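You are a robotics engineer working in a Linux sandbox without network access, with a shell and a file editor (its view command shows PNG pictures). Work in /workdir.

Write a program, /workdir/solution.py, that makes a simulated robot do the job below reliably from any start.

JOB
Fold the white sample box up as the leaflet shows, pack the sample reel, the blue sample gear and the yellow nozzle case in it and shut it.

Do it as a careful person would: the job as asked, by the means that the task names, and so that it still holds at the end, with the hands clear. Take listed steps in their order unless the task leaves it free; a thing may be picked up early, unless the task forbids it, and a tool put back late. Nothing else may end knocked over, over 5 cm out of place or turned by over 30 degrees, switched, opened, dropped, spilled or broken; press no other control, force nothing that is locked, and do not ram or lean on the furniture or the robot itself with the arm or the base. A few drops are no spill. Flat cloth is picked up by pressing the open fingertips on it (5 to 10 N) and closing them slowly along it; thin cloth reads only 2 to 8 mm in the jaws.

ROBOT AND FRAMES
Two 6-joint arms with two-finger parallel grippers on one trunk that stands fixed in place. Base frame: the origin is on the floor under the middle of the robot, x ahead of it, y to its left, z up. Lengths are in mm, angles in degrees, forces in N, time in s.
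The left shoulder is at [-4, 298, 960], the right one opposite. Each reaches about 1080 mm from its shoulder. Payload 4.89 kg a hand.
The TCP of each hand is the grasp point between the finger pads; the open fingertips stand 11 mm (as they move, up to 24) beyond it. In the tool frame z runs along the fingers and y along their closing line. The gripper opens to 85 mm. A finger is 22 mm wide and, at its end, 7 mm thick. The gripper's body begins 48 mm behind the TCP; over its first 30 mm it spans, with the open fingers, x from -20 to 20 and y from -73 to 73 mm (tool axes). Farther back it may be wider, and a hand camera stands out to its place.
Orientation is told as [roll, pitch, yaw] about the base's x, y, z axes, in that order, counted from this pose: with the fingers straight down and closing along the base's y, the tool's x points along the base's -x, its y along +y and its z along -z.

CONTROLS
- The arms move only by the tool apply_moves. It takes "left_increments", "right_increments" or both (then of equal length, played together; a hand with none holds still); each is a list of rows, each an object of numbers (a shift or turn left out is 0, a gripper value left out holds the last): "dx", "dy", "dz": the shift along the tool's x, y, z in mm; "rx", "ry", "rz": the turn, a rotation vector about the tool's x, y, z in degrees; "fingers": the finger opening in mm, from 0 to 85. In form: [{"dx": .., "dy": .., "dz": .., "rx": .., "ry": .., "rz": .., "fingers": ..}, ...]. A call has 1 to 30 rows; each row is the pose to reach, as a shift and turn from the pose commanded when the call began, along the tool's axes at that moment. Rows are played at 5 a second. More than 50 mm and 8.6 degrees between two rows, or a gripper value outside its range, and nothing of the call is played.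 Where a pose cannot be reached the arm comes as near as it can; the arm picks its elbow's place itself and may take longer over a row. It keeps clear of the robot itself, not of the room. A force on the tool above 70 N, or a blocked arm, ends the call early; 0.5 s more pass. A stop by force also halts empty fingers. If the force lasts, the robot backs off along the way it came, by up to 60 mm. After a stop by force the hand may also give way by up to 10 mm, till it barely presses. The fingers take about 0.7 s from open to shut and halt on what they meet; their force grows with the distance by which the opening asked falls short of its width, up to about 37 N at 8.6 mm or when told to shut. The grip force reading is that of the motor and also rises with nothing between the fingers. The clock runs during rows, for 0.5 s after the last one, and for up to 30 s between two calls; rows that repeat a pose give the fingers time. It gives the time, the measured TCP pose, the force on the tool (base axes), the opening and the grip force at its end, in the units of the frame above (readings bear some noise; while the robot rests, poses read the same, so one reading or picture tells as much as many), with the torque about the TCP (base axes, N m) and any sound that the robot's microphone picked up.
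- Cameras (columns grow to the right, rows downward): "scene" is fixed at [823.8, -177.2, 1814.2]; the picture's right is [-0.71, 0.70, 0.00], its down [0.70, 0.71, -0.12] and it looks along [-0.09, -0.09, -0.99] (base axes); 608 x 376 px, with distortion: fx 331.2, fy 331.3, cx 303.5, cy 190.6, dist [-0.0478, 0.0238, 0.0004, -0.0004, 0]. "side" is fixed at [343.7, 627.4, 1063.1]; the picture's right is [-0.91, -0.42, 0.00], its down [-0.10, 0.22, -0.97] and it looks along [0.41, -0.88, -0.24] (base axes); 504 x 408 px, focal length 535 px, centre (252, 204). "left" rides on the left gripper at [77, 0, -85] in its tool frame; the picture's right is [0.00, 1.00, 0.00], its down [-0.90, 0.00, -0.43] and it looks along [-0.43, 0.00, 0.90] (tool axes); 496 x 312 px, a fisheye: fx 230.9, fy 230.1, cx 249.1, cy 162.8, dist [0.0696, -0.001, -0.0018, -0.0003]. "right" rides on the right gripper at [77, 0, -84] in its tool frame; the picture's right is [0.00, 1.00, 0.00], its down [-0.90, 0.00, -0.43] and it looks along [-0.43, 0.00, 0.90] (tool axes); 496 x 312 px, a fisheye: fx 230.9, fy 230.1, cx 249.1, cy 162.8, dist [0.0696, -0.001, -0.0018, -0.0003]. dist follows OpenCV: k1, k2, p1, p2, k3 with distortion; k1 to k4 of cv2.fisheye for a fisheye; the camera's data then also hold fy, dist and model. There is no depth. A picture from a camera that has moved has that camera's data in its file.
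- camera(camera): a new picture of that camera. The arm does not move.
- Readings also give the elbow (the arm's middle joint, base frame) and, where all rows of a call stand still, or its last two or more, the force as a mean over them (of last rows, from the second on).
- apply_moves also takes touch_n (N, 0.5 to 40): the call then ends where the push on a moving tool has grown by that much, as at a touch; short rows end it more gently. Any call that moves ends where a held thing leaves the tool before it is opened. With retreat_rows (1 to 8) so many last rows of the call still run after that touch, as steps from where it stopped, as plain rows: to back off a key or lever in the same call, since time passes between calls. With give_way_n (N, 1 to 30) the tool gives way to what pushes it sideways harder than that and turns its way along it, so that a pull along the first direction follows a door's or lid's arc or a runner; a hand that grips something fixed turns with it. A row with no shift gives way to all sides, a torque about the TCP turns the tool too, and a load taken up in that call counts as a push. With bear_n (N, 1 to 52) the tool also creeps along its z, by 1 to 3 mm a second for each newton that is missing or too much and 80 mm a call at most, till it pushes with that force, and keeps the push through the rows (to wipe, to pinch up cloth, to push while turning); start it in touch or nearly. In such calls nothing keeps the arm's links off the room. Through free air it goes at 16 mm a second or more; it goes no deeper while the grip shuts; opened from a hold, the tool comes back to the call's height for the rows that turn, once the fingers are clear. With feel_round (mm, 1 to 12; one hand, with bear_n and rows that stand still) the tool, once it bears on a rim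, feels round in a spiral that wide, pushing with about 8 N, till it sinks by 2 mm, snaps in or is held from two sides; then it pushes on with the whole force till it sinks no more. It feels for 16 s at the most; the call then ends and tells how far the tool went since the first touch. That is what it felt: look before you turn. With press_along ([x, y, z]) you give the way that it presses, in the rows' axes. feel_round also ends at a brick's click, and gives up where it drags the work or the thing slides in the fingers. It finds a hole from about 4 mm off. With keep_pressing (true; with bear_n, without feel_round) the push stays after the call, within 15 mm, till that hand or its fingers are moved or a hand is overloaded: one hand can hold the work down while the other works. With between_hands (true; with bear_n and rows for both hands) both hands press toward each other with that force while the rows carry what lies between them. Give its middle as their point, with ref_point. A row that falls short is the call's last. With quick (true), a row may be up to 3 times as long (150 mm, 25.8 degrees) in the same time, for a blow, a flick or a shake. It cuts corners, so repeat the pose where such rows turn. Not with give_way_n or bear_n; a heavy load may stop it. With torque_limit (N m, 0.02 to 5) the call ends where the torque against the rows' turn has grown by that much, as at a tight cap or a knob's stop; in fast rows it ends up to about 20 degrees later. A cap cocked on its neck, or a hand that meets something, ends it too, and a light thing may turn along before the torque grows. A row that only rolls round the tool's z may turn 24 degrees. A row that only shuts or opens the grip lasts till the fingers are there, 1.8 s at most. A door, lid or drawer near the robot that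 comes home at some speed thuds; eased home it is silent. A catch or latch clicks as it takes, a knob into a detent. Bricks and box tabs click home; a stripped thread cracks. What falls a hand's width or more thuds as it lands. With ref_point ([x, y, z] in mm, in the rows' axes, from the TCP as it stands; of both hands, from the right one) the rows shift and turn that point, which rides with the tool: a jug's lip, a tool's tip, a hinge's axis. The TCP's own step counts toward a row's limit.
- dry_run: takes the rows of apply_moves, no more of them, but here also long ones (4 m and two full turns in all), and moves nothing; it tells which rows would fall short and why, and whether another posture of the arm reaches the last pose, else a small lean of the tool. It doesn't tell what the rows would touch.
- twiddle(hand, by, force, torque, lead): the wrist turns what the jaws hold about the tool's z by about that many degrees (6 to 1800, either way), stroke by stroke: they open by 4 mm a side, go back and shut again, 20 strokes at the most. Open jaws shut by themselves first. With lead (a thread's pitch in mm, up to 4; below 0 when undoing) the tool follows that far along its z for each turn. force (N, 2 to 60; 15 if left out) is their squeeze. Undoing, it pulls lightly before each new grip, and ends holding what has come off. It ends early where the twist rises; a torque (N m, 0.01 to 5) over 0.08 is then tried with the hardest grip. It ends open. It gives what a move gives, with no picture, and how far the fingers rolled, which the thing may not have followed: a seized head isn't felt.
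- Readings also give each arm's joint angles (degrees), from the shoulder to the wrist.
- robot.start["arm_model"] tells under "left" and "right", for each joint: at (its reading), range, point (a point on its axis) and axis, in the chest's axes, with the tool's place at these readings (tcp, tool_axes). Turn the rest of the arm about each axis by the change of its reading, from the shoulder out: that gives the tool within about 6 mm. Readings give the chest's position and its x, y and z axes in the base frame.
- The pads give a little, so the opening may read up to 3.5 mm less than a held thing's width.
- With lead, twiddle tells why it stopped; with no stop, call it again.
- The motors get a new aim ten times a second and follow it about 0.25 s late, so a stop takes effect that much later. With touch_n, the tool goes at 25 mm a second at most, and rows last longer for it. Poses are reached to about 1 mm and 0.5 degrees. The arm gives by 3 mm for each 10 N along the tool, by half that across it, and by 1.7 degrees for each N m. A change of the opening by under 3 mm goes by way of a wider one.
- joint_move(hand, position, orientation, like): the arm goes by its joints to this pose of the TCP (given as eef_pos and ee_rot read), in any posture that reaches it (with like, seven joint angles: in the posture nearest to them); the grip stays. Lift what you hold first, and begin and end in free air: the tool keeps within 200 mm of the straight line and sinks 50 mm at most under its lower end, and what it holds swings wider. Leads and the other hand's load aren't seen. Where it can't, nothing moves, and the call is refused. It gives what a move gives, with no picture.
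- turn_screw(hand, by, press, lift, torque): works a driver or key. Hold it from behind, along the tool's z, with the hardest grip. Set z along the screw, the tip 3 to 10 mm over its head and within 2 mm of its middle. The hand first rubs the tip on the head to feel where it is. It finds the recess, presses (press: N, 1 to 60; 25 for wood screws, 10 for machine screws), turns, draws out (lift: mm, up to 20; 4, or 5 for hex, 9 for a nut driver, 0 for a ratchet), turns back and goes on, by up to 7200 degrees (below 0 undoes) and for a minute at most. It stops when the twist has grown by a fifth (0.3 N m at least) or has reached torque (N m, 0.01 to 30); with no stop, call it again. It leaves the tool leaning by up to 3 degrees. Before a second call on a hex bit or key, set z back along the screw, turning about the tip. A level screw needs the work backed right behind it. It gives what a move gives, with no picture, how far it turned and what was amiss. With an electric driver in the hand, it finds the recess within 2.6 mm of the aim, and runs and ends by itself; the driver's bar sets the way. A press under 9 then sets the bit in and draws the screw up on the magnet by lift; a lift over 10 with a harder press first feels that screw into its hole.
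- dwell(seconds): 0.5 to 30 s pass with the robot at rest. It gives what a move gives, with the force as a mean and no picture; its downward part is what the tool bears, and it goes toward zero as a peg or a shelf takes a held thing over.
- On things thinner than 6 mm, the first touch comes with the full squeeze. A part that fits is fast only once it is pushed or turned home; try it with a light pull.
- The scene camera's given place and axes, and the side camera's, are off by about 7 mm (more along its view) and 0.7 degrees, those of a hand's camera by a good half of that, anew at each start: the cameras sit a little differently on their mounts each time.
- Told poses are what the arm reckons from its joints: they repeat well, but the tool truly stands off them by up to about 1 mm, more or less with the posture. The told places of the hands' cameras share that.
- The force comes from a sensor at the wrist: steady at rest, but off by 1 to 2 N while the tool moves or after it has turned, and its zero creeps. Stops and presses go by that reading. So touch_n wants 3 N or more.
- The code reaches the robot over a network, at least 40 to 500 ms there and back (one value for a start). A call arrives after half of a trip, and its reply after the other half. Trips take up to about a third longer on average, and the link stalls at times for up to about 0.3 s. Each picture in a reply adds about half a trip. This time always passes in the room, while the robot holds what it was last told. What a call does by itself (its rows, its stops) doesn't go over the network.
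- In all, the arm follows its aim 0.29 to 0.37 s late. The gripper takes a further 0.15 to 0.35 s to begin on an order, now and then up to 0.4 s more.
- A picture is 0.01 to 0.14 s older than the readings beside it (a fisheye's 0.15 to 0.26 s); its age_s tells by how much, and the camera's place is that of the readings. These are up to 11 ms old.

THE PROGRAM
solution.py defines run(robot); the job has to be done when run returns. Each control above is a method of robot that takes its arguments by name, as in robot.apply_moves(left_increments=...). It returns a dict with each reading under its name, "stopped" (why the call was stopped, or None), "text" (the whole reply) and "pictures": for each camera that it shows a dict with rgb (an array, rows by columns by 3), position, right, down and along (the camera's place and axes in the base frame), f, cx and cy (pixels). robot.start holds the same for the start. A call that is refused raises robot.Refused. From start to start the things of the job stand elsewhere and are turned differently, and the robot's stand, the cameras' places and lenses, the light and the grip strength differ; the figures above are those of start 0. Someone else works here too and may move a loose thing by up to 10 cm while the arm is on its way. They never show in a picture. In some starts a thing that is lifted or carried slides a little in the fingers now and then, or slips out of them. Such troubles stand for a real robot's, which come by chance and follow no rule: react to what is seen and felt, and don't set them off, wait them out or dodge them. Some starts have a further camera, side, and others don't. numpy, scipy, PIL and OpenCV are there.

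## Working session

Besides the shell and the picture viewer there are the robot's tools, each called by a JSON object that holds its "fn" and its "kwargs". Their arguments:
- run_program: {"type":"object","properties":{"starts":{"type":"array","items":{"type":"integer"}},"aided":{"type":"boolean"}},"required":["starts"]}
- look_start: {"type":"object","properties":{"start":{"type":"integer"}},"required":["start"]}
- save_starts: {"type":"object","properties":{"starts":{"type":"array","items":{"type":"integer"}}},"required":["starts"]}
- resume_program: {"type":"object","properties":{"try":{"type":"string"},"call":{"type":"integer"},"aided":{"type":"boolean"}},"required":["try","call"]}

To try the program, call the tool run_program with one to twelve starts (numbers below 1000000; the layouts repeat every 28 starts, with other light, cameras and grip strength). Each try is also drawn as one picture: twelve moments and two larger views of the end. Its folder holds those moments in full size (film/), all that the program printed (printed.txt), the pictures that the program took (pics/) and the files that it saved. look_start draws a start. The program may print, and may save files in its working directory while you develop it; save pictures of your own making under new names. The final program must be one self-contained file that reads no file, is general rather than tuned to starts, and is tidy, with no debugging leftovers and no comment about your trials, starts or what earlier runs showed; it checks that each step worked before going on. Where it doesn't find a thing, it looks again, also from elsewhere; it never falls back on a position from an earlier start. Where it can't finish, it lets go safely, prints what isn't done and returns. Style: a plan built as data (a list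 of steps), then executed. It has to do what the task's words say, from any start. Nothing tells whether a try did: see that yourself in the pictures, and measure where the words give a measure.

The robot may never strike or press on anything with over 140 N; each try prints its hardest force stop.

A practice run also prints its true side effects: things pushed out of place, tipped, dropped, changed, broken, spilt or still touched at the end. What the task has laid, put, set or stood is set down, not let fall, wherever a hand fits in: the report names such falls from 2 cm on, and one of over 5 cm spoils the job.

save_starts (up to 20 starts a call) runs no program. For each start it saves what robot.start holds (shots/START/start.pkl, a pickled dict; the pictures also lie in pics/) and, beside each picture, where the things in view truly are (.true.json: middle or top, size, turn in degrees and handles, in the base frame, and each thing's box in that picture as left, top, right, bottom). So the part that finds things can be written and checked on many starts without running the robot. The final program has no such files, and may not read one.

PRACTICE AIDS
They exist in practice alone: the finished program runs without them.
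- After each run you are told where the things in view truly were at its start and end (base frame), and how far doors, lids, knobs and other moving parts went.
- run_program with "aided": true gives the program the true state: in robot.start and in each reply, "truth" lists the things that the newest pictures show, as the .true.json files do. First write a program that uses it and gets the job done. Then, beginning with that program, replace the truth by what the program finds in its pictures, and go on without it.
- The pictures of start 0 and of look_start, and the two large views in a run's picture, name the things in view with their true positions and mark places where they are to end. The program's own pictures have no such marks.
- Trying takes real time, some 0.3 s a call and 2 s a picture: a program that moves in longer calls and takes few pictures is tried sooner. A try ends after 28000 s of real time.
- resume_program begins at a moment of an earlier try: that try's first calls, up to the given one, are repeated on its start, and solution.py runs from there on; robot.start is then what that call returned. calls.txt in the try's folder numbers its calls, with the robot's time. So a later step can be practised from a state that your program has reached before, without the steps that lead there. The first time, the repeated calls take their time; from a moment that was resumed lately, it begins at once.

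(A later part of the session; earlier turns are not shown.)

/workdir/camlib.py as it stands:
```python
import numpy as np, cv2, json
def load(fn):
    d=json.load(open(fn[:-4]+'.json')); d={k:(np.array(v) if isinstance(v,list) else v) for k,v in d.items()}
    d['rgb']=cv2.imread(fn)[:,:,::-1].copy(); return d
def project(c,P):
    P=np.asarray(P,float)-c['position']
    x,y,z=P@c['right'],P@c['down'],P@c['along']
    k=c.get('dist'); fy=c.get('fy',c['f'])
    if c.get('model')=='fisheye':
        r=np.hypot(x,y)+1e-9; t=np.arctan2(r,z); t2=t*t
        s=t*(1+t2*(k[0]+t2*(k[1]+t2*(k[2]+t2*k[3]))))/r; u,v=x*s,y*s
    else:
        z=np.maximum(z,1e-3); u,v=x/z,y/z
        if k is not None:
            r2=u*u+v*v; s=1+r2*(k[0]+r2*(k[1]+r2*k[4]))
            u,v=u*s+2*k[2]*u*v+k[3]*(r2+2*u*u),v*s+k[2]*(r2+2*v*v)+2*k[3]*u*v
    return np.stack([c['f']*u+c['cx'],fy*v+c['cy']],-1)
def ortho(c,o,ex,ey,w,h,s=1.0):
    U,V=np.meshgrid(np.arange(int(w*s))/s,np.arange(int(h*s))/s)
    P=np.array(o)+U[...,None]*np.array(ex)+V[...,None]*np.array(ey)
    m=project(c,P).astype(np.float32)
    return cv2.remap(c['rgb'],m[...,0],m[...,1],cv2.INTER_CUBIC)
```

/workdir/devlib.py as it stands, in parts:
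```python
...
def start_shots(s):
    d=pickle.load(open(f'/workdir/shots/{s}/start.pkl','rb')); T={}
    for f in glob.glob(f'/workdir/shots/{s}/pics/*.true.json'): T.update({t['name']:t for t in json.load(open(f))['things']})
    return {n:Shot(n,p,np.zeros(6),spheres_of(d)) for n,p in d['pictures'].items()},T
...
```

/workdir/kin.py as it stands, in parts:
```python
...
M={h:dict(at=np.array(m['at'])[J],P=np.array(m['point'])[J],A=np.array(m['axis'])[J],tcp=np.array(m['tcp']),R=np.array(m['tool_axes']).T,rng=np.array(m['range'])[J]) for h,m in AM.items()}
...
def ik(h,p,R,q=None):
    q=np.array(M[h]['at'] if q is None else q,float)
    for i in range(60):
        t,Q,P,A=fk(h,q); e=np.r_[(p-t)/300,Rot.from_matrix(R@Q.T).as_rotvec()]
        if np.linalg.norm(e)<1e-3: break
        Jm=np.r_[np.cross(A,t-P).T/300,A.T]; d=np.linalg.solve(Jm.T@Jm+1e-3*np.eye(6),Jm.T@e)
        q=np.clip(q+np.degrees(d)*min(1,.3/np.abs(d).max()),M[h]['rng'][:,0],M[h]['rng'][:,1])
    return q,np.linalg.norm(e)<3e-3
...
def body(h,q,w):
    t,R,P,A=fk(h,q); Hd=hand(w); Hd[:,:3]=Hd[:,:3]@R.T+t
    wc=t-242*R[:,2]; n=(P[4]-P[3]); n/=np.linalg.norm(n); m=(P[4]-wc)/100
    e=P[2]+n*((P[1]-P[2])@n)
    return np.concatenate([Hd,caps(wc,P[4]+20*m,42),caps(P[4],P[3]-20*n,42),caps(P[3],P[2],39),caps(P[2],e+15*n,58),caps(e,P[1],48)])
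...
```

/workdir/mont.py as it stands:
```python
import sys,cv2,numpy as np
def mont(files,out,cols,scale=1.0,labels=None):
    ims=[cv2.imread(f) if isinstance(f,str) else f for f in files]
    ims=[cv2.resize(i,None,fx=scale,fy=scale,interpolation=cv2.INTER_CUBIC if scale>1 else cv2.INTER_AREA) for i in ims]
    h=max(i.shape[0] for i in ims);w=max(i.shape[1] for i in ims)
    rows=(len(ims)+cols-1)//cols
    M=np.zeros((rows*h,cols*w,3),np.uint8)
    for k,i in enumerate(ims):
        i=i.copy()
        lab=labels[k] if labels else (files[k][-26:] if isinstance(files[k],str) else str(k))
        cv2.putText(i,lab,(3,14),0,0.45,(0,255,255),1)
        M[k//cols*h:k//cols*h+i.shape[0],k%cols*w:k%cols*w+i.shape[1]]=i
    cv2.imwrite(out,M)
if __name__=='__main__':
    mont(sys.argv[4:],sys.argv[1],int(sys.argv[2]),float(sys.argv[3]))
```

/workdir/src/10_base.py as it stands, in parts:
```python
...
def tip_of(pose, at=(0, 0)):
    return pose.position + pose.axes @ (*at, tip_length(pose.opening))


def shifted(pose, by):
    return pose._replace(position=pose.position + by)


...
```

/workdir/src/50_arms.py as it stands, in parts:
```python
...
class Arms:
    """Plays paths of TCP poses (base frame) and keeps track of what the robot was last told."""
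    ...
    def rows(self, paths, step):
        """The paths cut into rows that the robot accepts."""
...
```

```bash
cd /workdir && cat dev.py devlib.py mk sm lg sv ed.py kin.py t11.py; ls runs | tail -12; ls shots | head -40; nproc; free -g
```

```text
# dev wrapper: execs src/*.py, logs truth vs estimate, checkpoints job state for resume
import glob,pickle,os,time,sys
for _f in sorted(glob.glob('/workdir/src/*.py')): exec(compile(open(_f).read(),_f,'exec'))
AB={'left side':'near side','right side':'far side','left front ear':'near front ear','right front ear':'far front ear','left back ear':'near back ear','right back ear':'far back ear','front wall':'front wall','wall top':'wall top','inner wall':'inner wall','back wall':'back wall','lid':'lid','left lid wing':'near wing','right lid wing':'far wing','lid flap':'flap'}
SH=dict(zip(AB.values(),'LS RS LF RF LB RB FW WT IW BW LID LW RW FL'.split()))
class G: job=None; T={}; n=0; ang={}; log=None
def log(*a):
    print(*a,file=G.log,flush=True)
def true_box():
    T=G.T; b=T.get('white sample box')
    if not b: return None
    M={'left side':(-81,0),'right side':(81,0),'front wall':(0,-69.5),'back wall':(0,69.5)}
    A=[(0,0)]+[M[k] for k in M if k in T]; B=[b['centre'][:2]]+[T[k]['pivot'][:2] for k in M if k in T]
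    if 'lid' in T and 'back wall' in T and abs(T['back wall']['now'])<3 and abs(T['lid']['now'])<3:
        A+=[(0,122.5),(0,188.7)];B+=[T['lid']['pivot'][:2],T['lid']['centre'][:2]]
    A=np.array(A)@[1,1j];B=np.array(B)@[1,1j]
    a=np.angle(np.sum((B-B.mean())*np.conj(A-A.mean()))) if len(A)>2 else np.radians(b['yaw']); o=B.mean()-A.mean()*np.exp(1j*a)
    return {**FLAT,**G.ang,'x':o.real,'y':o.imag,'z':740,'yaw':np.degrees(a)}
class Proxy:
    def __init__(s,r): s.r=r; s.start=r.start; s.Refused=r.Refused
    def __getattr__(s,k):
        def call(**kw):
            L=getattr(s.r,k)(**kw); G.n+=1; ch=[]
            if 'truth' in L:
                G.T={t['name'].replace('white sample box ',''):t for t in L['truth']}
                for n,m in AB.items():
                    if n in G.T:
                        v=G.T[n]['now']
                        if abs(v-G.shown.get(m,0))>1.6: ch.append(f"{SH[m]}={v:.0f}"); G.shown[m]=v
                        G.ang[m]=v
                for n,t in G.T.items():
                    if n not in AB and 'centre' in t:
                        v=np.r_[t['centre'],t.get('yaw',0) if 'box' in n or 'case' in n else 0,t.get('tilt',0)]
                        if np.abs(v-G.shown.get(n,0)).max()>1.6: ch.append(n.split()[-1]+str(v.round().astype(int).tolist()).replace(' ','')); G.shown[n]=v
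            if k!='camera':
                f=sys._getframe(1); names=[]
                while f and f.f_code.co_name not in('carry_out','run'):
                    if f.f_code.co_name not in('play','go','shift') and 'src' in f.f_code.co_filename: names.append(f.f_code.co_name+(':%d'%f.f_lineno if f.f_code.co_filename[13]>'6' or '65' in f.f_code.co_filename else ''))
                    f=f.f_back
                j=G.job; o=[]
                for h in HANDS:
                    if h+'_increments' in kw or (k=='dwell' and kw['seconds']>1):
                        R=Rotation.from_euler('xyz',L[h+'_ee_rot'],degrees=True).as_matrix()@FINGERS_DOWN; p=vec(*L[h+'_eef_pos'])+R[:,2]*24.2
                        if j.box: p=j.to_box(p)
                        o.append(f"{h[0].upper()}{p.round(1).tolist()}F{np.round(L[h+'_force'],1).tolist()}w{L[h+'_width']}".replace(' ',''))
                extra=[l.replace('the force on the tool changed by as much as was asked','TOUCH')[:45 if 'as was asked' in l else 140] for l in L['text'].split('\n') if not l.startswith(('stops so','left_','right_','time','chest','left joints allow','right joints allow'))]
                quiet=names and (names[0] in('travel','rise') or 'shoot' in names) and not ch and not extra
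                log('.' if quiet else '',f"[{G.n}]",'<'.join(names[:2]),*o,'|',*ch,*extra); G.t=L.get('time')
            return L
        return call
_shoot=Arms.shoot
def shoot(s,*c):
    S=_shoot(s,*c); G.shots=S
    pickle.dump(dict(shots=[(x.name,x.picture,x.mount.copy(),x.hands) for x in S],box=G.job.box and dict(G.job.box),true=true_box(),T=G.T,edge=G.job.edge),open(f'shot{G.n:04d}.pkl','wb')); return S
Arms.shoot=shoot
def cmp(box,panels=()):
    t=true_box()
    if not t: return ' '.join(f"{SH.get(k,k)}={box[k]:.1f}" for k in('x','y','z','yaw',*panels))
    return 'err '+' '.join(f"{k}{wrap(box[k]-t[k]):+.1f}" for k in('x','y','z','yaw'))+' '+' '.join(f"{SH[k]}={box[k]:.0f}({t[k]:.0f})" for k in panels)
_match=Job.match_box
_well=well_seen
def well_seen(b,s,k): G.sup=outline_support(b,s); return _well(b,s,k)
def match(s,guess,shots,panel):
    b=_match(s,guess,shots,panel); panels=[panel] if panel else []
    if b: c,e=G.sup; log(f' LOOK {G.n} {shots[0].name} {c:.0f}/{e:.0f}',cmp(b,panels))
    else: log(f' LOOK {G.n} failed {G.sup[0]:.0f}/{G.sup[1]:.0f}')
    if G.cheat=='bad':
        t=true_box()
        if not b or any(abs(b[k]-t[k])>10 for k in panels): log(' CHEATED'); return {**t,'z':guess['z']}
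    elif G.cheat: return true_box()
    return b
Job.match_box=match
_spot=spot_sample
def spot_sample(sample,shot,*a):
    r=_spot(sample,shot,*a); t=next((t for n,t in G.T.items() if n.endswith(sample.name)),None)
    log('. SPOT',G.n,sample.name,shot.name,r and (f"{r.score:.2f}",(r.centre-(t['centre'] if t else 0)).round(1).tolist(),None if sample.round else wrap(r.yaw-(t['yaw'] if t else 0),180))); return r
def run(robot,resume=None,first=0,last=99,attempts=None,cheat=False):
    global ATTEMPTS
    G.cheat=cheat
    if attempts: ATTEMPTS=attempts
    G.log=open('log.txt','a'); G.n=0; G.shown={}; G.ang={}; G.T={}; G.t=0
    P=Proxy(robot)
    if 'left_eef_pos' not in P.start: P.start=robot.dwell(seconds=.5); G.n=1
    job=G.job=Job(P)
    if resume:
        d=pickle.load(open('/workdir/runs/'+resume.replace(':','_start')+f'/step{first}.pkl','rb')); G.n+=d.pop('n')
        job.arms.mounts=d.pop('mounts'); job.arms.clicks=d.pop('clicks'); job.arms.aim={h:Pose(*p) for h,p in d.pop('aim').items()}
        job.samples={SAMPLES[i]:Sighting(*s) for i,s in d.pop('samples').items()}; h=d.pop('holding'); job.holding=h and globals()[h]; job.__dict__.update(d)
    for i,step in list(enumerate(PLAN))[first:last+1]:
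        d={k:v for k,v in job.__dict__.items() if k not in('arms','carried')}
        d.update(n=G.n,mounts=job.arms.mounts,clicks=job.arms.clicks,aim={h:tuple(p) for h,p in job.arms.aim.items()},samples={SAMPLES.index(k):tuple(v) for k,v in job.samples.items()},holding=next((k for k,v in globals().items() if job.holding and v is job.holding),None))
        pickle.dump(d,open(f'step{i}.pkl','wb'))
        log(f'STEP {i} call {G.n} t={G.t} {step.what}',cmp(job.box) if job.box and i<5 else '',' '.join(f"{SH[k]}={v:.0f}" for k,v in G.ang.items() if abs(v)>1.5) if i in(11,13,17,21) else '')
        if i==last: break
        if not carry_out(job,step): log('FAILED',step.what); print('FAILED',i); return
    log('END',G.n,G.t,' '.join(f"{SH[k]}={v:.0f}" for k,v in G.ang.items() if abs(v)>1.5))
import pickle,json,sys,time,glob,os
for f in sorted(glob.glob('/workdir/src/*.py')): exec(compile(open(f).read(),f,'exec'))
from camlib import load
from mont import mont
def spheres_of(d):
    return [s for h in HANDS for s in hand_spheres(vec(*d[h+'_eef_pos']),Rotation.from_euler('xyz',d[h+'_ee_rot'],degrees=True).as_matrix()@FINGERS_DOWN,d[h+'_width'])]
def start_shots(s):
    d=pickle.load(open(f'/workdir/shots/{s}/start.pkl','rb')); T={}
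    for f in glob.glob(f'/workdir/shots/{s}/pics/*.true.json'): T.update({t['name']:t for t in json.load(open(f))['things']})
    return {n:Shot(n,p,np.zeros(6),spheres_of(d)) for n,p in d['pictures'].items()},T
def draw(s,box,k=1.,reach=1.5):
    im=s.rgb[:,:,::-1].copy(); im[...,0]+=60*(1-s.clear); im=cv2.resize(np.uint8(im.clip(0,255)),None,fx=k,fy=k)
    o=trace_outline(s,box_rims(box),reach)
    for p,w in zip(o.pixel,o.strength): cv2.circle(im,tuple(np.int32((p+.5)*k*8-4).tolist()),8,(0,int(255*w),int(255*(1-w))),-1,cv2.LINE_AA,3)
    return im
def saved(run,n):
    d=pickle.load(open(rundir(run)+f'/shot{int(n):04d}.pkl','rb'))
    d['shots']=[Shot(*s) for s in d['shots']]; return d
def wire(s,box,k=1.):
    im=draw(s,box,k)
    for r in box_rims(box): cv2.polylines(im,[np.int32((s.project(r)+.5)*k*8-4)],True,(255,128,0),1,cv2.LINE_AA,3)
    return im
def rundir(run): return min(glob.glob('/workdir/runs/'+run.replace(':','_start')+'*'),key=len)
#!/bin/bash
# mk "args" : dev solution ; mk final : the real one
if [ "$1" = final ]; then cat /workdir/src/*.py > /workdir/solution.py; else
cat > /workdir/solution.py <<F
import sys
sys.path.insert(0,'/workdir')
import dev
def run(robot): dev.run(robot,$1)
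F
fi
#!/usr/bin/env python3
# sm run : summary per start
import sys,glob,re
for d in sorted(glob.glob(f'/workdir/runs/{sys.argv[1]}*')):
    L=open(d+'/log.txt').read().split('\n'); print('==',d.split('/')[-1],'|',open(d+'/printed.txt').read().strip().replace('\n',' / ')[:400]); step=0; lo=9; ex=[]
    for l in L:
        if l.startswith('STEP'): step=int(l.split()[1])
        m=re.match(r' LOOK (\d+) \w+ (\d+)/(\d+)(?: err x(\S+) y(\S+) z(\S+) yaw(\S+))?',l)
        if m:
            lo=min(lo,int(m[2])/int(m[3])); a=re.search(r'=(-?\d+)\((-?\d+)\)',l)
            if m[4]: ex.append([float(m[i]) for i in(4,5,6)])
            if int(m[2])/int(m[3])<.68 or m[4] and (max(abs(float(m[4])),abs(float(m[5])))>3 or a and abs(int(a[1])-int(a[2]))>7): print(' ',step,l)
        elif re.search('failed|CHEAT|leant|reach|force stop|blocked|thud|heard|leaflet.*leaflet',l) or ('stopped' in l and 'TOUCH' not in l and not(step==12 and 'held' in l)): print(' ',step,re.sub(r'F\[.*?\]','',l)[:200])
        elif l.startswith('END'): print(' ',l)
    import numpy as np
    print('  minshare %.2f'%lo,'median err',np.median(ex,0) if ex else '')
#!/bin/bash
# lg run [from step] [to step] : log without quiet lines
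d=$(ls -d /workdir/runs/${1/:/_start}* | sort -V | head -1); awk -v a=${2:-0} -v b=${3:-99} '/^STEP/{s=$2} s>=a&&s<=b' $d/log.txt | grep -v '^\.' | cut -c1-${W:-220}
#!/usr/bin/env python3
# sv run mode(t=true,b=believed,w=true wire,n=none) scale n...
import sys; sys.path.insert(0,'/workdir')
from devlib import *
run,mode,k=sys.argv[1],sys.argv[2],float(sys.argv[3]); ims=[];L=[]
for n in sys.argv[4:]:
    r=run
    if '@' in n: r,n=n.split('@')
    d=saved(r,n)
    for s in d['shots']:
        if mode=='t': s.mount=np.zeros(6)
        ims.append(cv2.resize(np.uint8(s.rgb[:,:,::-1]),None,fx=k,fy=k) if mode=='n' else (wire if mode=='w' else draw)(s,d['box'] if mode=='b' else d['true'],k)); L.append(f'{r}:{n} {s.name}')
mont(ims,'/workdir/v/a.png',min(len(ims),int(1600/500/k)),1,L)
import glob
def sub(f,a,b,n=1):
    f=glob.glob(f'/workdir/src/{f}*')[0] if f[0].isdigit() else f
    s=open(f).read(); assert a in s,(f,a); assert n is None or s.count(a)==n,(f,a,s.count(a)); open(f,'w').write(s.replace(a,b))
def between(f,a,b,new):
    f=glob.glob(f'/workdir/src/{f}*')[0] if f[0].isdigit() else f
    s=open(f).read(); i=s.index(a); j=s.index(b,i) if b else len(s); open(f,'w').write(s[:i]+new+s[j:])
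import numpy as np, pickle
from scipy.spatial.transform import Rotation as Rot
from scipy.spatial import cKDTree
AM=pickle.load(open('/workdir/shots/0/start.pkl','rb'))['arm_model']
J=[0,1,3,4,5,6]; CH=np.array([0,0,960.])
def rod(a,t):
    K=np.array([[0,-a[2],a[1]],[a[2],0,-a[0]],[-a[1],a[0],0]]); return np.eye(3)+np.sin(t)*K+(1-np.cos(t))*K@K
M={h:dict(at=np.array(m['at'])[J],P=np.array(m['point'])[J],A=np.array(m['axis'])[J],tcp=np.array(m['tcp']),R=np.array(m['tool_axes']).T,rng=np.array(m['range'])[J]) for h,m in AM.items()}
def fk(h,q):
    m=M[h]; R=np.eye(3); t=CH.copy(); P=[];A=[]
    for i in range(6):
        P.append(R@m['P'][i]+t); A.append(R@m['A'][i])
        Q=rod(m['A'][i]/np.linalg.norm(m['A'][i]),np.radians(q[i]-m['at'][i])); t=t+R@(m['P'][i]-Q@m['P'][i]); R=R@Q
    return R@m['tcp']+t,R@m['R'],np.array(P),np.array(A)
def ik(h,p,R,q=None):
    q=np.array(M[h]['at'] if q is None else q,float)
    for i in range(60):
        t,Q,P,A=fk(h,q); e=np.r_[(p-t)/300,Rot.from_matrix(R@Q.T).as_rotvec()]
        if np.linalg.norm(e)<1e-3: break
        Jm=np.r_[np.cross(A,t-P).T/300,A.T]; d=np.linalg.solve(Jm.T@Jm+1e-3*np.eye(6),Jm.T@e)
        q=np.clip(q+np.degrees(d)*min(1,.3/np.abs(d).max()),M[h]['rng'][:,0],M[h]['rng'][:,1])
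    return q,np.linalg.norm(e)<3e-3
def caps(a,b,r):
    a,b=np.array(a,float),np.array(b,float); n=int(np.linalg.norm(b-a)/(r*.6))+2
    return np.c_[np.linspace(a,b,n),np.full(n,r)]
def hand(w):
    tip=np.sqrt(57.5**2-(w/2-5.7)**2)-33; S=[]; k=w/85; d=(55.5+7*k,-64-23.6*k)
    for s in(-1,1):
        for x in(-1,0,1):
            S+=[caps((7.5*x,s*(w/2+3.7),tip-3.7),(7.5*x,s*(w/2+3.7),tip-36),3.8),caps((7*x,s*(w/2+7),tip-38),(7*x,s*(w/2+25.5),tip-51),7),
                caps((13*x,s*(w/2+7.5),tip-44.5),(13*x,s*13.2,-77.5),7),caps((6*x,s*(w/2+25.5),tip-51),(6*x,s*d[0],d[1]),7),caps((6*x,s*30,-83.5),(6*x,s*d[0],d[1]),8)]
        S+=[caps((-17,s*28,-82),(17,s*28,-82),15)]
    S+=[caps((-17,0,-80),(17,0,-80),15),caps((0,0,-115),(0,0,-140),39),caps((0,0,-150),(0,0,-265),41),caps((-42,0,-85),(-42,0,-108),17),caps((38,0,-118),(75,0,-98),6)]
    for x in (-7,7): S+=[caps((82+x*.9,-14,-96+x*.43),(82+x*.9,14,-96+x*.43),15)]
    return np.concatenate(S)
def body(h,q,w):
    t,R,P,A=fk(h,q); Hd=hand(w); Hd[:,:3]=Hd[:,:3]@R.T+t
    wc=t-242*R[:,2]; n=(P[4]-P[3]); n/=np.linalg.norm(n); m=(P[4]-wc)/100
    e=P[2]+n*((P[1]-P[2])@n)
    return np.concatenate([Hd,caps(wc,P[4]+20*m,42),caps(P[4],P[3]-20*n,42),caps(P[3],P[2],39),caps(P[2],e+15*n,58),caps(e,P[1],48)])
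def clear(a,b):
    D=np.linalg.norm(a[:,None,:3]-b[None,:,:3],axis=2)-a[:,None,3]-b[None,:,3]; i,j=np.unravel_index(D.argmin(),D.shape)
    return D[i,j],(a[i,:3]+b[j,:3])/2
from devlib import *
ims=[];L=[]
E=[602,503,553,597,502,454,451,500,451,552,406,504,456,502,549,553,451,603,406,405,602,548,405,403,603,401,451,553]
for s in range(28):
    S,T=start_shots(s); b=T['white sample box']; lf=T.get('leaflet') or next((t for n,t in T.items() if 'leaflet' in n),{})
    ims.append(cv2.resize(np.uint8(S['left'].rgb[:,:,::-1]),None,fx=.45,fy=.45,interpolation=cv2.INTER_AREA)); L.append(str(s))
    print(s,E[s],int(b['centre'][0]-E[s]),int(b['centre'][1]),int(b['yaw']),'leaf',lf and (int(lf['centre'][0]-E[s]),int(lf['centre'][1])),end=' | ')
mont(ims,'v/a.png',7,1,L)
033_start21
034_start21
035_start12
035_start17
035_start21
036_start12
036_start17
037_start12
038_start29
038_start31
038_start37
038_start48
0
1
10
11
12
13
14
15
16
17
18
19
2
20
21
22
23
24
25
26
27
3
4
5
6
7
8
9
2
               total        used        free      shared  buff/cache   available
Mem:               3           0           3           0           0           3
Swap:              0           0           0
```

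```bash
cd /workdir && ./sm 038; W=200 ./lg 038:29 2 2 | head -30; python3 t11.py
```

```text
== 038_start29 | Could not calibrate the cameras: stopped in row 4 (left hand): the force on the tool passed its limit at 89 N (the readings are from after the stop) (hand on the other arm); the commanded pose is now the measured one / Could not calibrate the cameras: stopped in row 4 (left hand): the force on the tool passed its limit at 90 N (the readings are from after the stop) (hand on the other arm); the com
  2  [66] travel<calibrate_cameras:66 L[-0.4,51.3,156.6]w14.0 | stopped in row 4 (left hand): the force on the tool passed its limit at 89 N (the readings are from after the stop) (hand on the other arm);
  2  [98] travel<calibrate_cameras:66 L[0.3,52.8,157.8]w7.6 | stopped in row 4 (left hand): the force on the tool passed its limit at 90 N (the readings are from after the stop) (hand on the other arm);
  2  [130] travel<calibrate_cameras:66 L[-0.6,53.4,154.4]w9.2 | stopped in row 4 (left hand): the force on the tool passed its limit at 92 N (the readings are from after the stop) (hand on the other arm);
  minshare 9.00 median err 
  11  LOOK 186 right 864/1015 err x-1.0 y+1.6 z+0.2 yaw-0.3 FW=52(44)
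  12  [219] grip<lock_front_wall:162 R[-37.6,-67.1,26.6]w9.3 | WT=90 IW=90 box[707,77,744,-1,3] heard: click, click
  17  [319] travel<hover R[10.8,107.4,180.3]w0.0 | right hand out of reach, approached as far as the arm can: row 12 (row 12: joint 3 at its end (1 is at the shoulder); short by 12.0 mm and 5
  minshare 0.72 median err [-0.75  0.7   0.2 ]
== 038_start37 | 
  11  LOOK 186 right 700/971 err x-1.4 y+0.8 z-0.1 yaw-0.3 FW=55(46)
  12  [222] grip<lock_front_wall:162 R[-38.1,-67.5,27.0]w9.1 | WT=92 IW=88 box[661,76,743,-1,2] heard: click, click
  END 398 823.8 LS=89 RS=89 LF=90 LB=90 RB=90 FW=90 BW=88 LID=93 LW=94 RW=95 FL=87 RF=90 WT=89 IW=90
  minshare 0.72 median err [-0.7  0.  -0.1]
== 038_start48 | Could not calibrate the cameras: out of reach / Could not back off: out of reach / Could not calibrate the cameras: out of reach / Could not back off: out of reach / Could not calibrate the cameras: out of reach / Could not back off: out of reach / FAILED 2
  2  [40] travel<calibrate_cameras:66 L[-61.1,-8.1,132.9]w0.0 | left hand out of reach, approached as far as the arm can: row 1 (row 1: the arm would meet the other arm; short by 36.0 mm and 1.0 degrees)
  2  [41] back_off:41 L[-61.0,-8.4,133.5]w0.0 | left hand out of reach, approached as far as the arm can: row 1 (row 1: the arm would meet the other arm; short by 5.0 mm and 0.0 degrees)
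  2  [46] travel<calibrate_cameras:59 R[0.5,-74.6,203.2]w0.0 | right hand out of reach, approached as far as the arm can: row 1 (row 1: the arm would meet the other arm; short by 26.0 mm and 8.0 degrees)
  2  [47] back_off:41 L[-62.5,-11.9,139.0]w0.0 | left hand out of reach, approached as far as the arm can: row 1 (row 1: the arm would meet the other arm; short by 7.0 mm and 0.0 degrees)
  2  [52] travel<calibrate_cameras:59 R[0.5,-74.3,203.2]w0.0 | right hand out of reach, approached as far as the arm can: row 1 (row 1: the arm would meet the other arm; short by 25.0 mm and 8.0 degrees)
  2  [53] back_off:41 L[-62.5,-11.7,139.0]w0.0 | left hand out of reach, approached as far as the arm can: row 1 (row 1: the arm would meet the other arm; short by 7.0 mm and 0.0 degrees)
  minshare 9.00 median err 
STEP 2 call 39 t=68.9 calibrate the cameras err x-1.3 y-0.7 z+4.5 yaw+0.0  
 [45] calibrate_cameras:60 R[-0.5,-0.4,-3.6]F[0.0,0.4,1.0]w0.0 | stopped in row 21 (right hand): TOUCH; the co
 [66] travel<calibrate_cameras:66 L[-0.4,51.3,156.6]F[-2.8,5.3,-4.1]w14.0 | stopped in row 4 (left hand): the force on the tool passed its limit at 89 N (the readings are from after the stop) (hand on
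 [67] grip<back_off:40 L[-1.2,51.4,156.4]F[-3.9,6.1,-5.4]w28.8 |
 [68] back_off:41 L[-1.3,55.0,169.6]F[-2.2,10.6,-18.1]w28.8 |
 [69] back_off:42 L[-1.6,60.3,197.3]F[-0.1,23.1,-41.0]w28.8 |
 [77] calibrate_cameras:60 R[0.3,-0.5,-3.0]F[0.8,0.1,0.8]w0.0 | stopped in row 21 (right hand): TOUCH; the co
 [98] travel<calibrate_cameras:66 L[0.3,52.8,157.8]F[-2.0,7.7,-0.4]w7.6 | stopped in row 4 (left hand): the force on the tool passed its limit at 90 N (the readings are from after the stop) (hand on t
 [99] grip<back_off:40 L[-1.2,52.8,157.5]F[-2.7,6.6,-1.5]w22.8 |
 [100] back_off:41 L[-1.7,55.9,169.8]F[-0.5,10.3,-15.3]w22.8 |
 [101] back_off:42 L[-2.4,61.6,195.7]F[1.7,20.5,-43.1]w22.8 |
 [109] calibrate_cameras:60 R[-0.6,0.1,-2.7]F[0.0,0.4,0.4]w0.0 | stopped in row 21 (right hand): TOUCH; the co
 [130] travel<calibrate_cameras:66 L[-0.6,53.4,154.4]F[-1.8,4.6,-2.8]w9.2 | stopped in row 4 (left hand): the force on the tool passed its limit at 92 N (the readings are from after the stop) (hand on
 [131] grip<back_off:40 L[-1.1,52.4,154.2]F[-3.2,4.4,-3.6]w24.0 |
 [132] back_off:41 L[-2.1,56.0,167.0]F[-0.1,8.3,-16.8]w24.0 |
 [133] back_off:42 L[-2.2,62.4,193.0]F[3.6,20.6,-45.5]w24.0 |
FAILED calibrate the cameras
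0 602 152 -116 -15 leaf {} | 1 503 114 -129 -1 leaf {} | 2 553 214 -145 14 leaf {} | 3 597 154 -21 0 leaf {} | 4 502 213 -31 0 leaf {} | 5 454 144 -60 -29 leaf {} | 6 451 206 -94 -17 leaf {} | 7 500 138 -203 5 leaf {} | 8 451 171 62 -163 leaf {} | 9 552 179 -24 38 leaf {} | 10 406 123 -54 -26 leaf {} | 11 504 186 -83 25 leaf {} | 12 456 186 -18 4 leaf {} | 13 502 214 22 -25 leaf {} | 14 549 213 -26 -2 leaf {} | 15 553 174 -42 -16 leaf {} | 16 451 136 29 -12 leaf {} | 17 603 237 -56 13 leaf {} | 18 406 189 -104 5 leaf (450, -19) | 19 405 174 38 7 leaf {} | 20 602 149 -145 -39 leaf {} | 21 548 253 49 165 leaf {} | 22 405 192 -5 -31 leaf {} | 23 403 273 -134 18 leaf {} | 24 603 191 -13 -27 leaf {} | 25 401 164 -65 1 leaf {} | 26 451 276 52 16 leaf {} | 27 553 172 -83 4 leaf {} | 
```

```bash
cd /workdir && ls runs/038_start37 | grep -v shot | head -50; head -30 runs/038_start37/calls.txt; grep STEP runs/038_start37/log.txt; ls runs/038_start37/film
```

```text
calls.txt
film
film.png
log.txt
pics
printed.txt
solution.py
step0.pkl
step1.pkl
step10.pkl
step11.pkl
step12.pkl
step13.pkl
step14.pkl
step15.pkl
step16.pkl
step17.pkl
step18.pkl
step19.pkl
step2.pkl
step20.pkl
step3.pkl
step4.pkl
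step5.pkl
step6.pkl
step7.pkl
step8.pkl
step9.pkl
1 1.1 s dwell
2 1.1 s camera
3 1.2 s camera
4 1.3 s camera
5 9.5 s apply_moves
6 11.8 s apply_moves
7 12.9 s dwell
8 12.9 s camera
9 13.0 s camera
10 14.3 s dwell
11 14.4 s camera
12 14.5 s camera
13 14.6 s camera
14 22.1 s apply_moves
15 26.9 s apply_moves
16 28.6 s apply_moves
17 30.7 s apply_moves
18 31.7 s dwell
19 31.8 s camera
20 33.4 s apply_moves
21 34.4 s dwell
22 34.5 s camera
23 39.6 s apply_moves
24 40.7 s dwell
25 40.8 s camera
26 42.3 s apply_moves
27 43.4 s dwell
28 43.4 s camera
29 46.6 s apply_moves
30 47.7 s dwell
STEP 0 call 0 t=0 find the blank  
STEP 1 call 4 t=1.1 take the samples out of the blank's way err x-2.0 y+0.2 z+6.2 yaw+0.0  
STEP 2 call 9 t=12.9 calibrate the cameras err x-1.8 y+0.2 z+6.2 yaw-0.3  
STEP 3 call 50 t=76.3 fold up the first side err x-0.5 y+0.1 z-0.1 yaw+0.0  
STEP 4 call 74 t=129.9 bring the box to the work place err x-1.0 y+0.2 z-0.1 yaw-0.1  
STEP 5 call 90 t=165.6 fold up the second side  
STEP 6 call 114 t=219.4 fold in the far back ear  
STEP 7 call 121 t=233.9 fold in the near back ear  
STEP 8 call 128 t=248.8 fold in the far front ear  
STEP 9 call 149 t=288.8 fold in the near front ear  
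STEP 10 call 156 t=303.4 lift the inner wall  
STEP 11 call 170 t=328.2 raise the front wall  LS=85 RS=84 LF=85 LB=87 RB=86 RF=84 IW=43
STEP 12 call 186 t=361.1 lock the front wall  
STEP 13 call 231 t=449.1 crease the flap  LS=90 RS=90 LF=90 LB=87 RB=86 FW=90 RF=90 WT=91 IW=88
STEP 14 call 256 t=501.2 crease the near wing  
STEP 15 call 269 t=532.9 crease the far wing  
STEP 16 call 282 t=565.0 raise the back wall  
STEP 17 call 306 t=622.9 pack the reel  LS=89 RS=89 LF=90 LB=87 RB=86 FW=90 BW=40 LW=94 RW=95 FL=60 RF=90 WT=89 IW=90
STEP 18 call 333 t=677.5 pack the gear  
STEP 19 call 349 t=713.7 pack the nozzle case  
STEP 20 call 365 t=747.0 shut the lid  
00_0s.png
01_29s.png
02_70s.png
03_89s.png
04_130s.png
05_190s.png
06_270s.png
07_377s.png
08_526s.png
09_622s.png
10_731s.png
11_824s.png
```

```bash
cd /workdir && cat > fake.py <<'E'
# kinematic rehearsal of the plan: reach, arm-arm clearance, min y of the right arm
from devlib import *
import devlib as D, kin, functools
from scipy.spatial.distance import cdist
kin.hand0=kin.hand
_h=functools.lru_cache(None)(lambda w:kin.hand0(w))
kin.hand=lambda w:_h(int(w)//4*4).copy()
E=[602,503,553,597,502,454,451,500,451,552,406,504,456,502,549,553,451,603,406,405,602,548,405,403,603,401,451,553]
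def caller():
    f=sys._getframe(2); n=[]
    while f:
        if 'src' in f.f_code.co_filename and f.f_code.co_name not in('play','go','shift','travel','rise','hover'): n.append(f"{f.f_code.co_name}:{f.f_lineno}")
        f=f.f_back
    return n
class S: pass
def clear(a,b):
    a=a[a[:,1]<b[:,1].max()+200]; 
    if not len(a): return 99
    b=b[b[:,1]>a[:,1].min()-200]
    return (cdist(a[:,:3],b[:,:3])-a[:,None,3]-b[None,:,3]).min()
def play(s,paths,step=40,carrying=False,**o):
    c=caller(); key='<'.join(c[:3])
    for row in s.rows(paths,max(step,10) if 'touch_n' in o else 40):
        moved=False
        for h,p in row.items():
            if np.abs(p.position-s.aim[h].position).max()<.1 and np.abs(p.axes-s.aim[h].axes).max()<.01: continue
            moved=True
            q,ok=kin.ik(h,p.position,p.axes,S.q[h]); S.q[h]=q; S.b[h]=kin.body(h,q,p.opening)
            if not ok: S.bad.setdefault((S.step,'REACH '+h,key),p.position.round())
            S.j3=min(S.j3,q[2])
        s.aim.update(row)
        if moved:
            d=clear(S.b[LEFT],S.b[RIGHT])
            if d<S.lim: k=(S.step,'near',key); S.bad[k]=min(round(d),S.bad.get(k,99))
            S.miny=min(S.miny,(S.b[RIGHT][:,1]-S.b[RIGHT][:,3]).min())
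        if 'touch_n' in o and any(tip_of(p)[2]<741 for p in row.values()):
            for h,p in row.items(): s.aim[h]=shifted(p,(741.5-tip_of(p)[2])*Z)
            return True
    return False
def grip(s,h,w):
    c=caller()[0]; s.aim[h]=s.aim[h]._replace(opening=w)
    if w==0 and c.startswith('pick_up'): return sys._getframe(1).f_locals['grasp'].opening
    if c.startswith('set_down'): k=sys._getframe(1).f_locals['sample']; S.items[k]=Sighting(vec(*tip_of(s.aim[h])[:2],749),np.degrees(np.arctan2(-s.aim[h].axes[1,0],-s.aim[h].axes[0,0])),.9)
    if c.startswith('lock'): s.clicks+=1
    return 6 if w==0 else w
Arms.play=play; Arms.grip=grip; Arms.wait=lambda s,t:None; Arms.force=lambda s,h:vec(0,0,30)
_m=Arms.measured; Arms.measured=lambda s,h:s.aim[h] if hasattr(s,'aim') else _m(s,h)
Arms.shoot=lambda s,*c:[None]*len(c)
Job.match_box=lambda s,g,sh,p:dict(g)
D.fit_box=lambda b,*a,**k:b; D.well_seen=lambda *a:True
D.spot_sample=lambda k,sh,z,lo,hi:S.items[k] if np.all(S.items[k].centre[:2]>lo[:2]) and np.all(S.items[k].centre[:2]<hi[:2]) else None
D.search_box=lambda *a:dict(S.box); D.find_table_edge=lambda *a:S.edge
class Rb: pass
def rehearse(n,skip=(),lim=45,dy=0,hook=None):
    d=pickle.load(open(f'shots/{n}/start.pkl','rb')); _,T=start_shots(n); r=Rb(); r.start=d; job=Job(r); b=T['white sample box']
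    S.box={**FLAT,'x':b['centre'][0],'y':b['centre'][1]+dy,'z':740,'yaw':b['yaw']}; S.edge=E[n]; S.lim=lim
    S.items={k:next(Sighting(vec(*t['centre']),t['yaw'],.9) for m,t in T.items() if m.endswith(k.name)) for k in SAMPLES}
    S.q={h:np.array(d[h+'_joint angles'])[kin.J] for h in HANDS}; S.b={h:kin.body(h,S.q[h],85) for h in HANDS}; S.bad={}; S.j3=999
    y0=(S.b[RIGHT][:,1]-S.b[RIGHT][:,3]).min(); S.miny=0; ys=[]
    for i,st in enumerate(PLAN):
        S.step=i
        if i in skip:
            Arms.play=lambda s,paths,*a,**k:s.aim.update({h:p[-1] for h,p in paths.items()})
        else: Arms.play=play
        if hook: hook(job,i)
        try: st.action(job,*st.arguments)
        except StepFailed as e: print('  failed',i,e)
        if i in(1,4,16,19): ys.append(round(S.miny)); S.miny=0
    print(n,'edge',E[n],'box',round(S.box['x']),round(S.box['y']),round(S.box['yaw']),'miny start',round(y0),ys,'j3',round(S.j3),flush=True)
    for k,v in S.bad.items(): print('   ',*k,v)
if __name__=='__main__':
    for n in eval(sys.argv[1]): rehearse(n,**eval('dict(%s)'%(sys.argv[2] if len(sys.argv)>2 else '')))
E
time python3 fake.py '[3,1]'; python3 -c "
import kin
print(kin.M['right']['rng'],kin.M['right']['P'],kin.M['left']['P'])"
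```

```text
3 edge 597 box 751 -21 0 miny start -537 [-537, -483, -446, -567] j3 2
    3 near fold_panel:52<fold_side:64 19
    3 near fold_panel:54<fold_side:64 25
    5 near fold_panel:52<fold_side:64 19
    5 near fold_panel:54<fold_side:64 25
    8 near fold_ear:79 44
    8 near fold_ear:80 44
    9 near fold_ear:79 44
    9 near fold_ear:80 44
    11 near square_sides:90<raise_front_wall:105 23
    11 near square_sides:91<raise_front_wall:105 45
    12 near square_sides:90<lock_front_wall:148 23
    12 near square_sides:91<lock_front_wall:148 45
    12 near roll_inner_wall:139<lock_front_wall:149 20
    12 near lock_front_wall:150 26
    12 near stand_by:60<let_go:103<lock_front_wall:152 42
    12 near lock_front_wall:156 16
    12 near lock_front_wall:157 8
    12 near lock_front_wall:163 13
    12 near lock_front_wall:165 5
    12 near lock_front_wall:166 5
    14 near fold_panel:52 23
    14 near fold_panel:54 26
    15 near feel_edge:20<fold_panel:49 43
    15 near fold_panel:51 41
    15 near fold_panel:52 23
    15 near fold_panel:54 26
    17 REACH right look:78<pack:19 [712. 205. 959.]
    18 REACH right look:78<pack:19 [710. 197. 951.]
    19 REACH right look:78<pack:19 [712. 205. 959.]
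1 edge 503 box 617 -129 -1 miny start -581 [-581, -496, -453, -560] j3 41
    2 near calibrate_cameras:66 -33
    2 near stand_by:60<calibrate_cameras:68 22
    3 near fold_panel:52<fold_side:64 19
    3 near fold_panel:54<fold_side:64 25
    4 near look:78<bring_to_work_place:98 2
    4 near slide_by_side:79<bring_to_work_place:101 -8
    4 near slide_by_side:80<bring_to_work_place:101 2
    4 near slide_by_side:89<bring_to_work_place:101 32
    5 near fold_panel:52<fold_side:64 19
    5 near fold_panel:54<fold_side:64 25
    8 near fold_ear:79 44
    8 near fold_ear:80 44
    9 near fold_ear:79 44
    9 near fold_ear:80 44
    11 near square_sides:90<raise_front_wall:105 23
    11 near square_sides:91<raise_front_wall:105 45
    12 near square_sides:90<lock_front_wall:148 23
    12 near square_sides:91<lock_front_wall:148 45
    12 near roll_inner_wall:139<lock_front_wall:149 20
    12 near lock_front_wall:150 26
    12 near stand_by:60<let_go:103<lock_front_wall:152 42
    12 near lock_front_wall:156 16
    12 near lock_front_wall:157 8
    12 near lock_front_wall:163 13
    12 near lock_front_wall:165 5
    12 near lock_front_wall:166 5
    14 near fold_panel:52 23
    14 near fold_panel:54 26
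    15 near feel_edge:20<fold_panel:49 43
    15 near fold_panel:51 41
    15 near fold_panel:52 23
    15 near fold_panel:54 26
[[-170.  170.]
 [ -95.  112.]
 [   2.  164.]
 [ -66.  273.]
 [-170.  170.]
 [-175.  175.]] [[  60.  -420.     0. ]
 [ 133.1 -302.9    0. ]
 [  87.2 -428.7  424.1]
 [ 400.6 -624.4  293.1]
 [ 467.8 -516.7  293.1]
 [ 552.7 -569.7  193.2]] [[ 60.  420.    0. ]
 [ -3.8 297.6   0. ]
 [256.1 309.8 360.6]
 [595.5 132.9 275.9]
 [536.8  20.3 275.9]
 [625.5 -26.  176. ]]
real	0m4.375s
user	0m4.498s
sys	0m0.064s
```

```bash
cd /workdir && grep -E "SPOT|LOOK|STEP" runs/038_start37/log.txt | tail -24; ls runs/038_start37/shot03*; W=170 ./lg 038:37 17 17
```

```text
 LOOK 256 left 595/661 err x-1.5 y+0.5 z-0.1 yaw-0.3 FL=61(60)
STEP 14 call 256 t=501.2 crease the near wing  
 LOOK 269 left 679/763 err x-1.9 y+0.8 z-0.1 yaw-0.6 LW=94(94)
STEP 15 call 269 t=532.9 crease the far wing  
 LOOK 282 left 609/734 err x-1.7 y+0.0 z-0.1 yaw-0.4 RW=98(95)
STEP 16 call 282 t=565.0 raise the back wall  
 LOOK 289 right 1044/1116 err x+0.8 y-2.0 z-0.1 yaw+0.3 
 LOOK 306 right 1188/1275 err x+0.0 y-1.5 z-0.1 yaw+0.5 BW=41(40)
STEP 17 call 306 t=622.9 pack the reel  LS=89 RS=89 LF=90 LB=87 RB=86 FW=90 BW=40 LW=94 RW=95 FL=60 RF=90 WT=89 IW=90
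. SPOT 309 reel right ('0.94', [-0.8, -1.5, -0.1], None)
. SPOT 320 reel right ('0.93', [0.5, -0.5, -0.1], None)
 LOOK 333 right 986/1230 err x-1.5 y-0.7 z-0.1 yaw+0.0 
. SPOT 333 reel right ('0.93', [-0.5, -2.0, -0.6], None)
STEP 18 call 333 t=677.5 pack the gear  
. SPOT 336 gear right ('0.93', [0.7, -2.0, -0.1], None)
 LOOK 349 right 1030/1230 err x-1.3 y-0.8 z-0.1 yaw+0.2 
. SPOT 349 gear right ('0.90', [1.7, -2.6, -0.6], None)
STEP 19 call 349 t=713.7 pack the nozzle case  
. SPOT 352 nozzle case right ('0.98', [0.7, -0.5, 0.4], 2.0)
 LOOK 365 right 980/1227 err x-1.4 y-1.0 z-0.1 yaw+0.1 
. SPOT 365 nozzle case right ('0.96', [0.2, -1.9, -0.1], -2.0)
STEP 20 call 365 t=747.0 shut the lid  
 LOOK 368 right 1134/1273 err x+0.3 y-1.6 z-0.1 yaw+0.4 BW=41(40)
 LOOK 397 right 872/896 err x+1.4 y+1.4 z-0.1 yaw-0.2 LID=88(93)
runs/038_start37/shot0306.pkl
runs/038_start37/shot0309.pkl
runs/038_start37/shot0320.pkl
runs/038_start37/shot0333.pkl
runs/038_start37/shot0336.pkl
runs/038_start37/shot0349.pkl
runs/038_start37/shot0352.pkl
runs/038_start37/shot0365.pkl
runs/038_start37/shot0368.pkl
runs/038_start37/shot0397.pkl
STEP 17 call 306 t=622.9 pack the reel  LS=89 RS=89 LF=90 LB=87 RB=86 FW=90 BW=40 LW=94 RW=95 FL=60 RF=90 WT=89 IW=90
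 [311] pick_up:78<pack:11 R[160.9,-515.2,3.1]F[0.1,-0.1,-0.1]w80.9 |
 [312] grip<pick_up:81 R[160.9,-515.2,3.2]F[0.0,-0.2,-0.2]w53.5 |
 [313] rise<pick_up:84 R[160.6,-515.0,25.6]F[0.0,-0.2,-1.5]w53.5 | reel[807,-445,771,0,0]
 [314] travel<park:105 R[-37.4,-323.7,29.7]F[0.7,-0.5,-1.3]w53.5 | reel[614,-249,776,0,0]
 [315] set_down:91<park:107 R[-37.1,-323.6,3.3]F[-0.3,0.2,1.5]w53.5 | reel[615,-249,749,0,0] stopped in row 12 (right hand): TOUCH; the co
 [316] grip<set_down:93 R[-37.1,-323.6,3.3]F[-0.7,0.2,1.0]w62.4 |
 [322] pick_up:78<pack:14 R[-37.0,-322.9,0.1]F[-0.6,-0.2,-0.3]w80.4 |
 [323] grip<pick_up:81 R[-37.0,-322.8,0.3]F[-0.6,-0.2,0.0]w54.0 |
 [324] rise<pick_up:84 R[-36.9,-323.0,25.9]F[0.2,0.4,-1.2]w54.0 | reel[615,-249,775,0,0]
 [325] travel<pack:15 R[-11.3,-129.5,29.9]F[-1.9,-1.6,0.0]w54.0 | reel[646,-55,779,0,0]
 [326] rise<travel R[-11.3,-129.3,59.3]F[-2.2,-1.3,-0.6]w54.0 | reel[647,-55,808,0,0]
 [327] travel<pack:16 R[-10.9,-25.9,63.4]F[-2.0,-1.6,0.2]w54.0 | reel[650,48,812,0,0]
 [328] set_down:91<pack:17 R[-10.9,-26.2,2.3]F[0.4,0.6,0.5]w54.0 | reel[650,48,751,0,0] stopped in row 23 (right hand): TOUCH; the co
 [329] grip<set_down:93 R[-10.9,-26.2,2.3]F[0.0,0.3,0.5]w63.6 |
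 LOOK 333 right 986/1230 err x-1.5 y-0.7 z-0.1 yaw+0.0 
```

```bash
cd /workdir && ./sv 038:37 n 1 365 368 397
```

```text
(no output)
```

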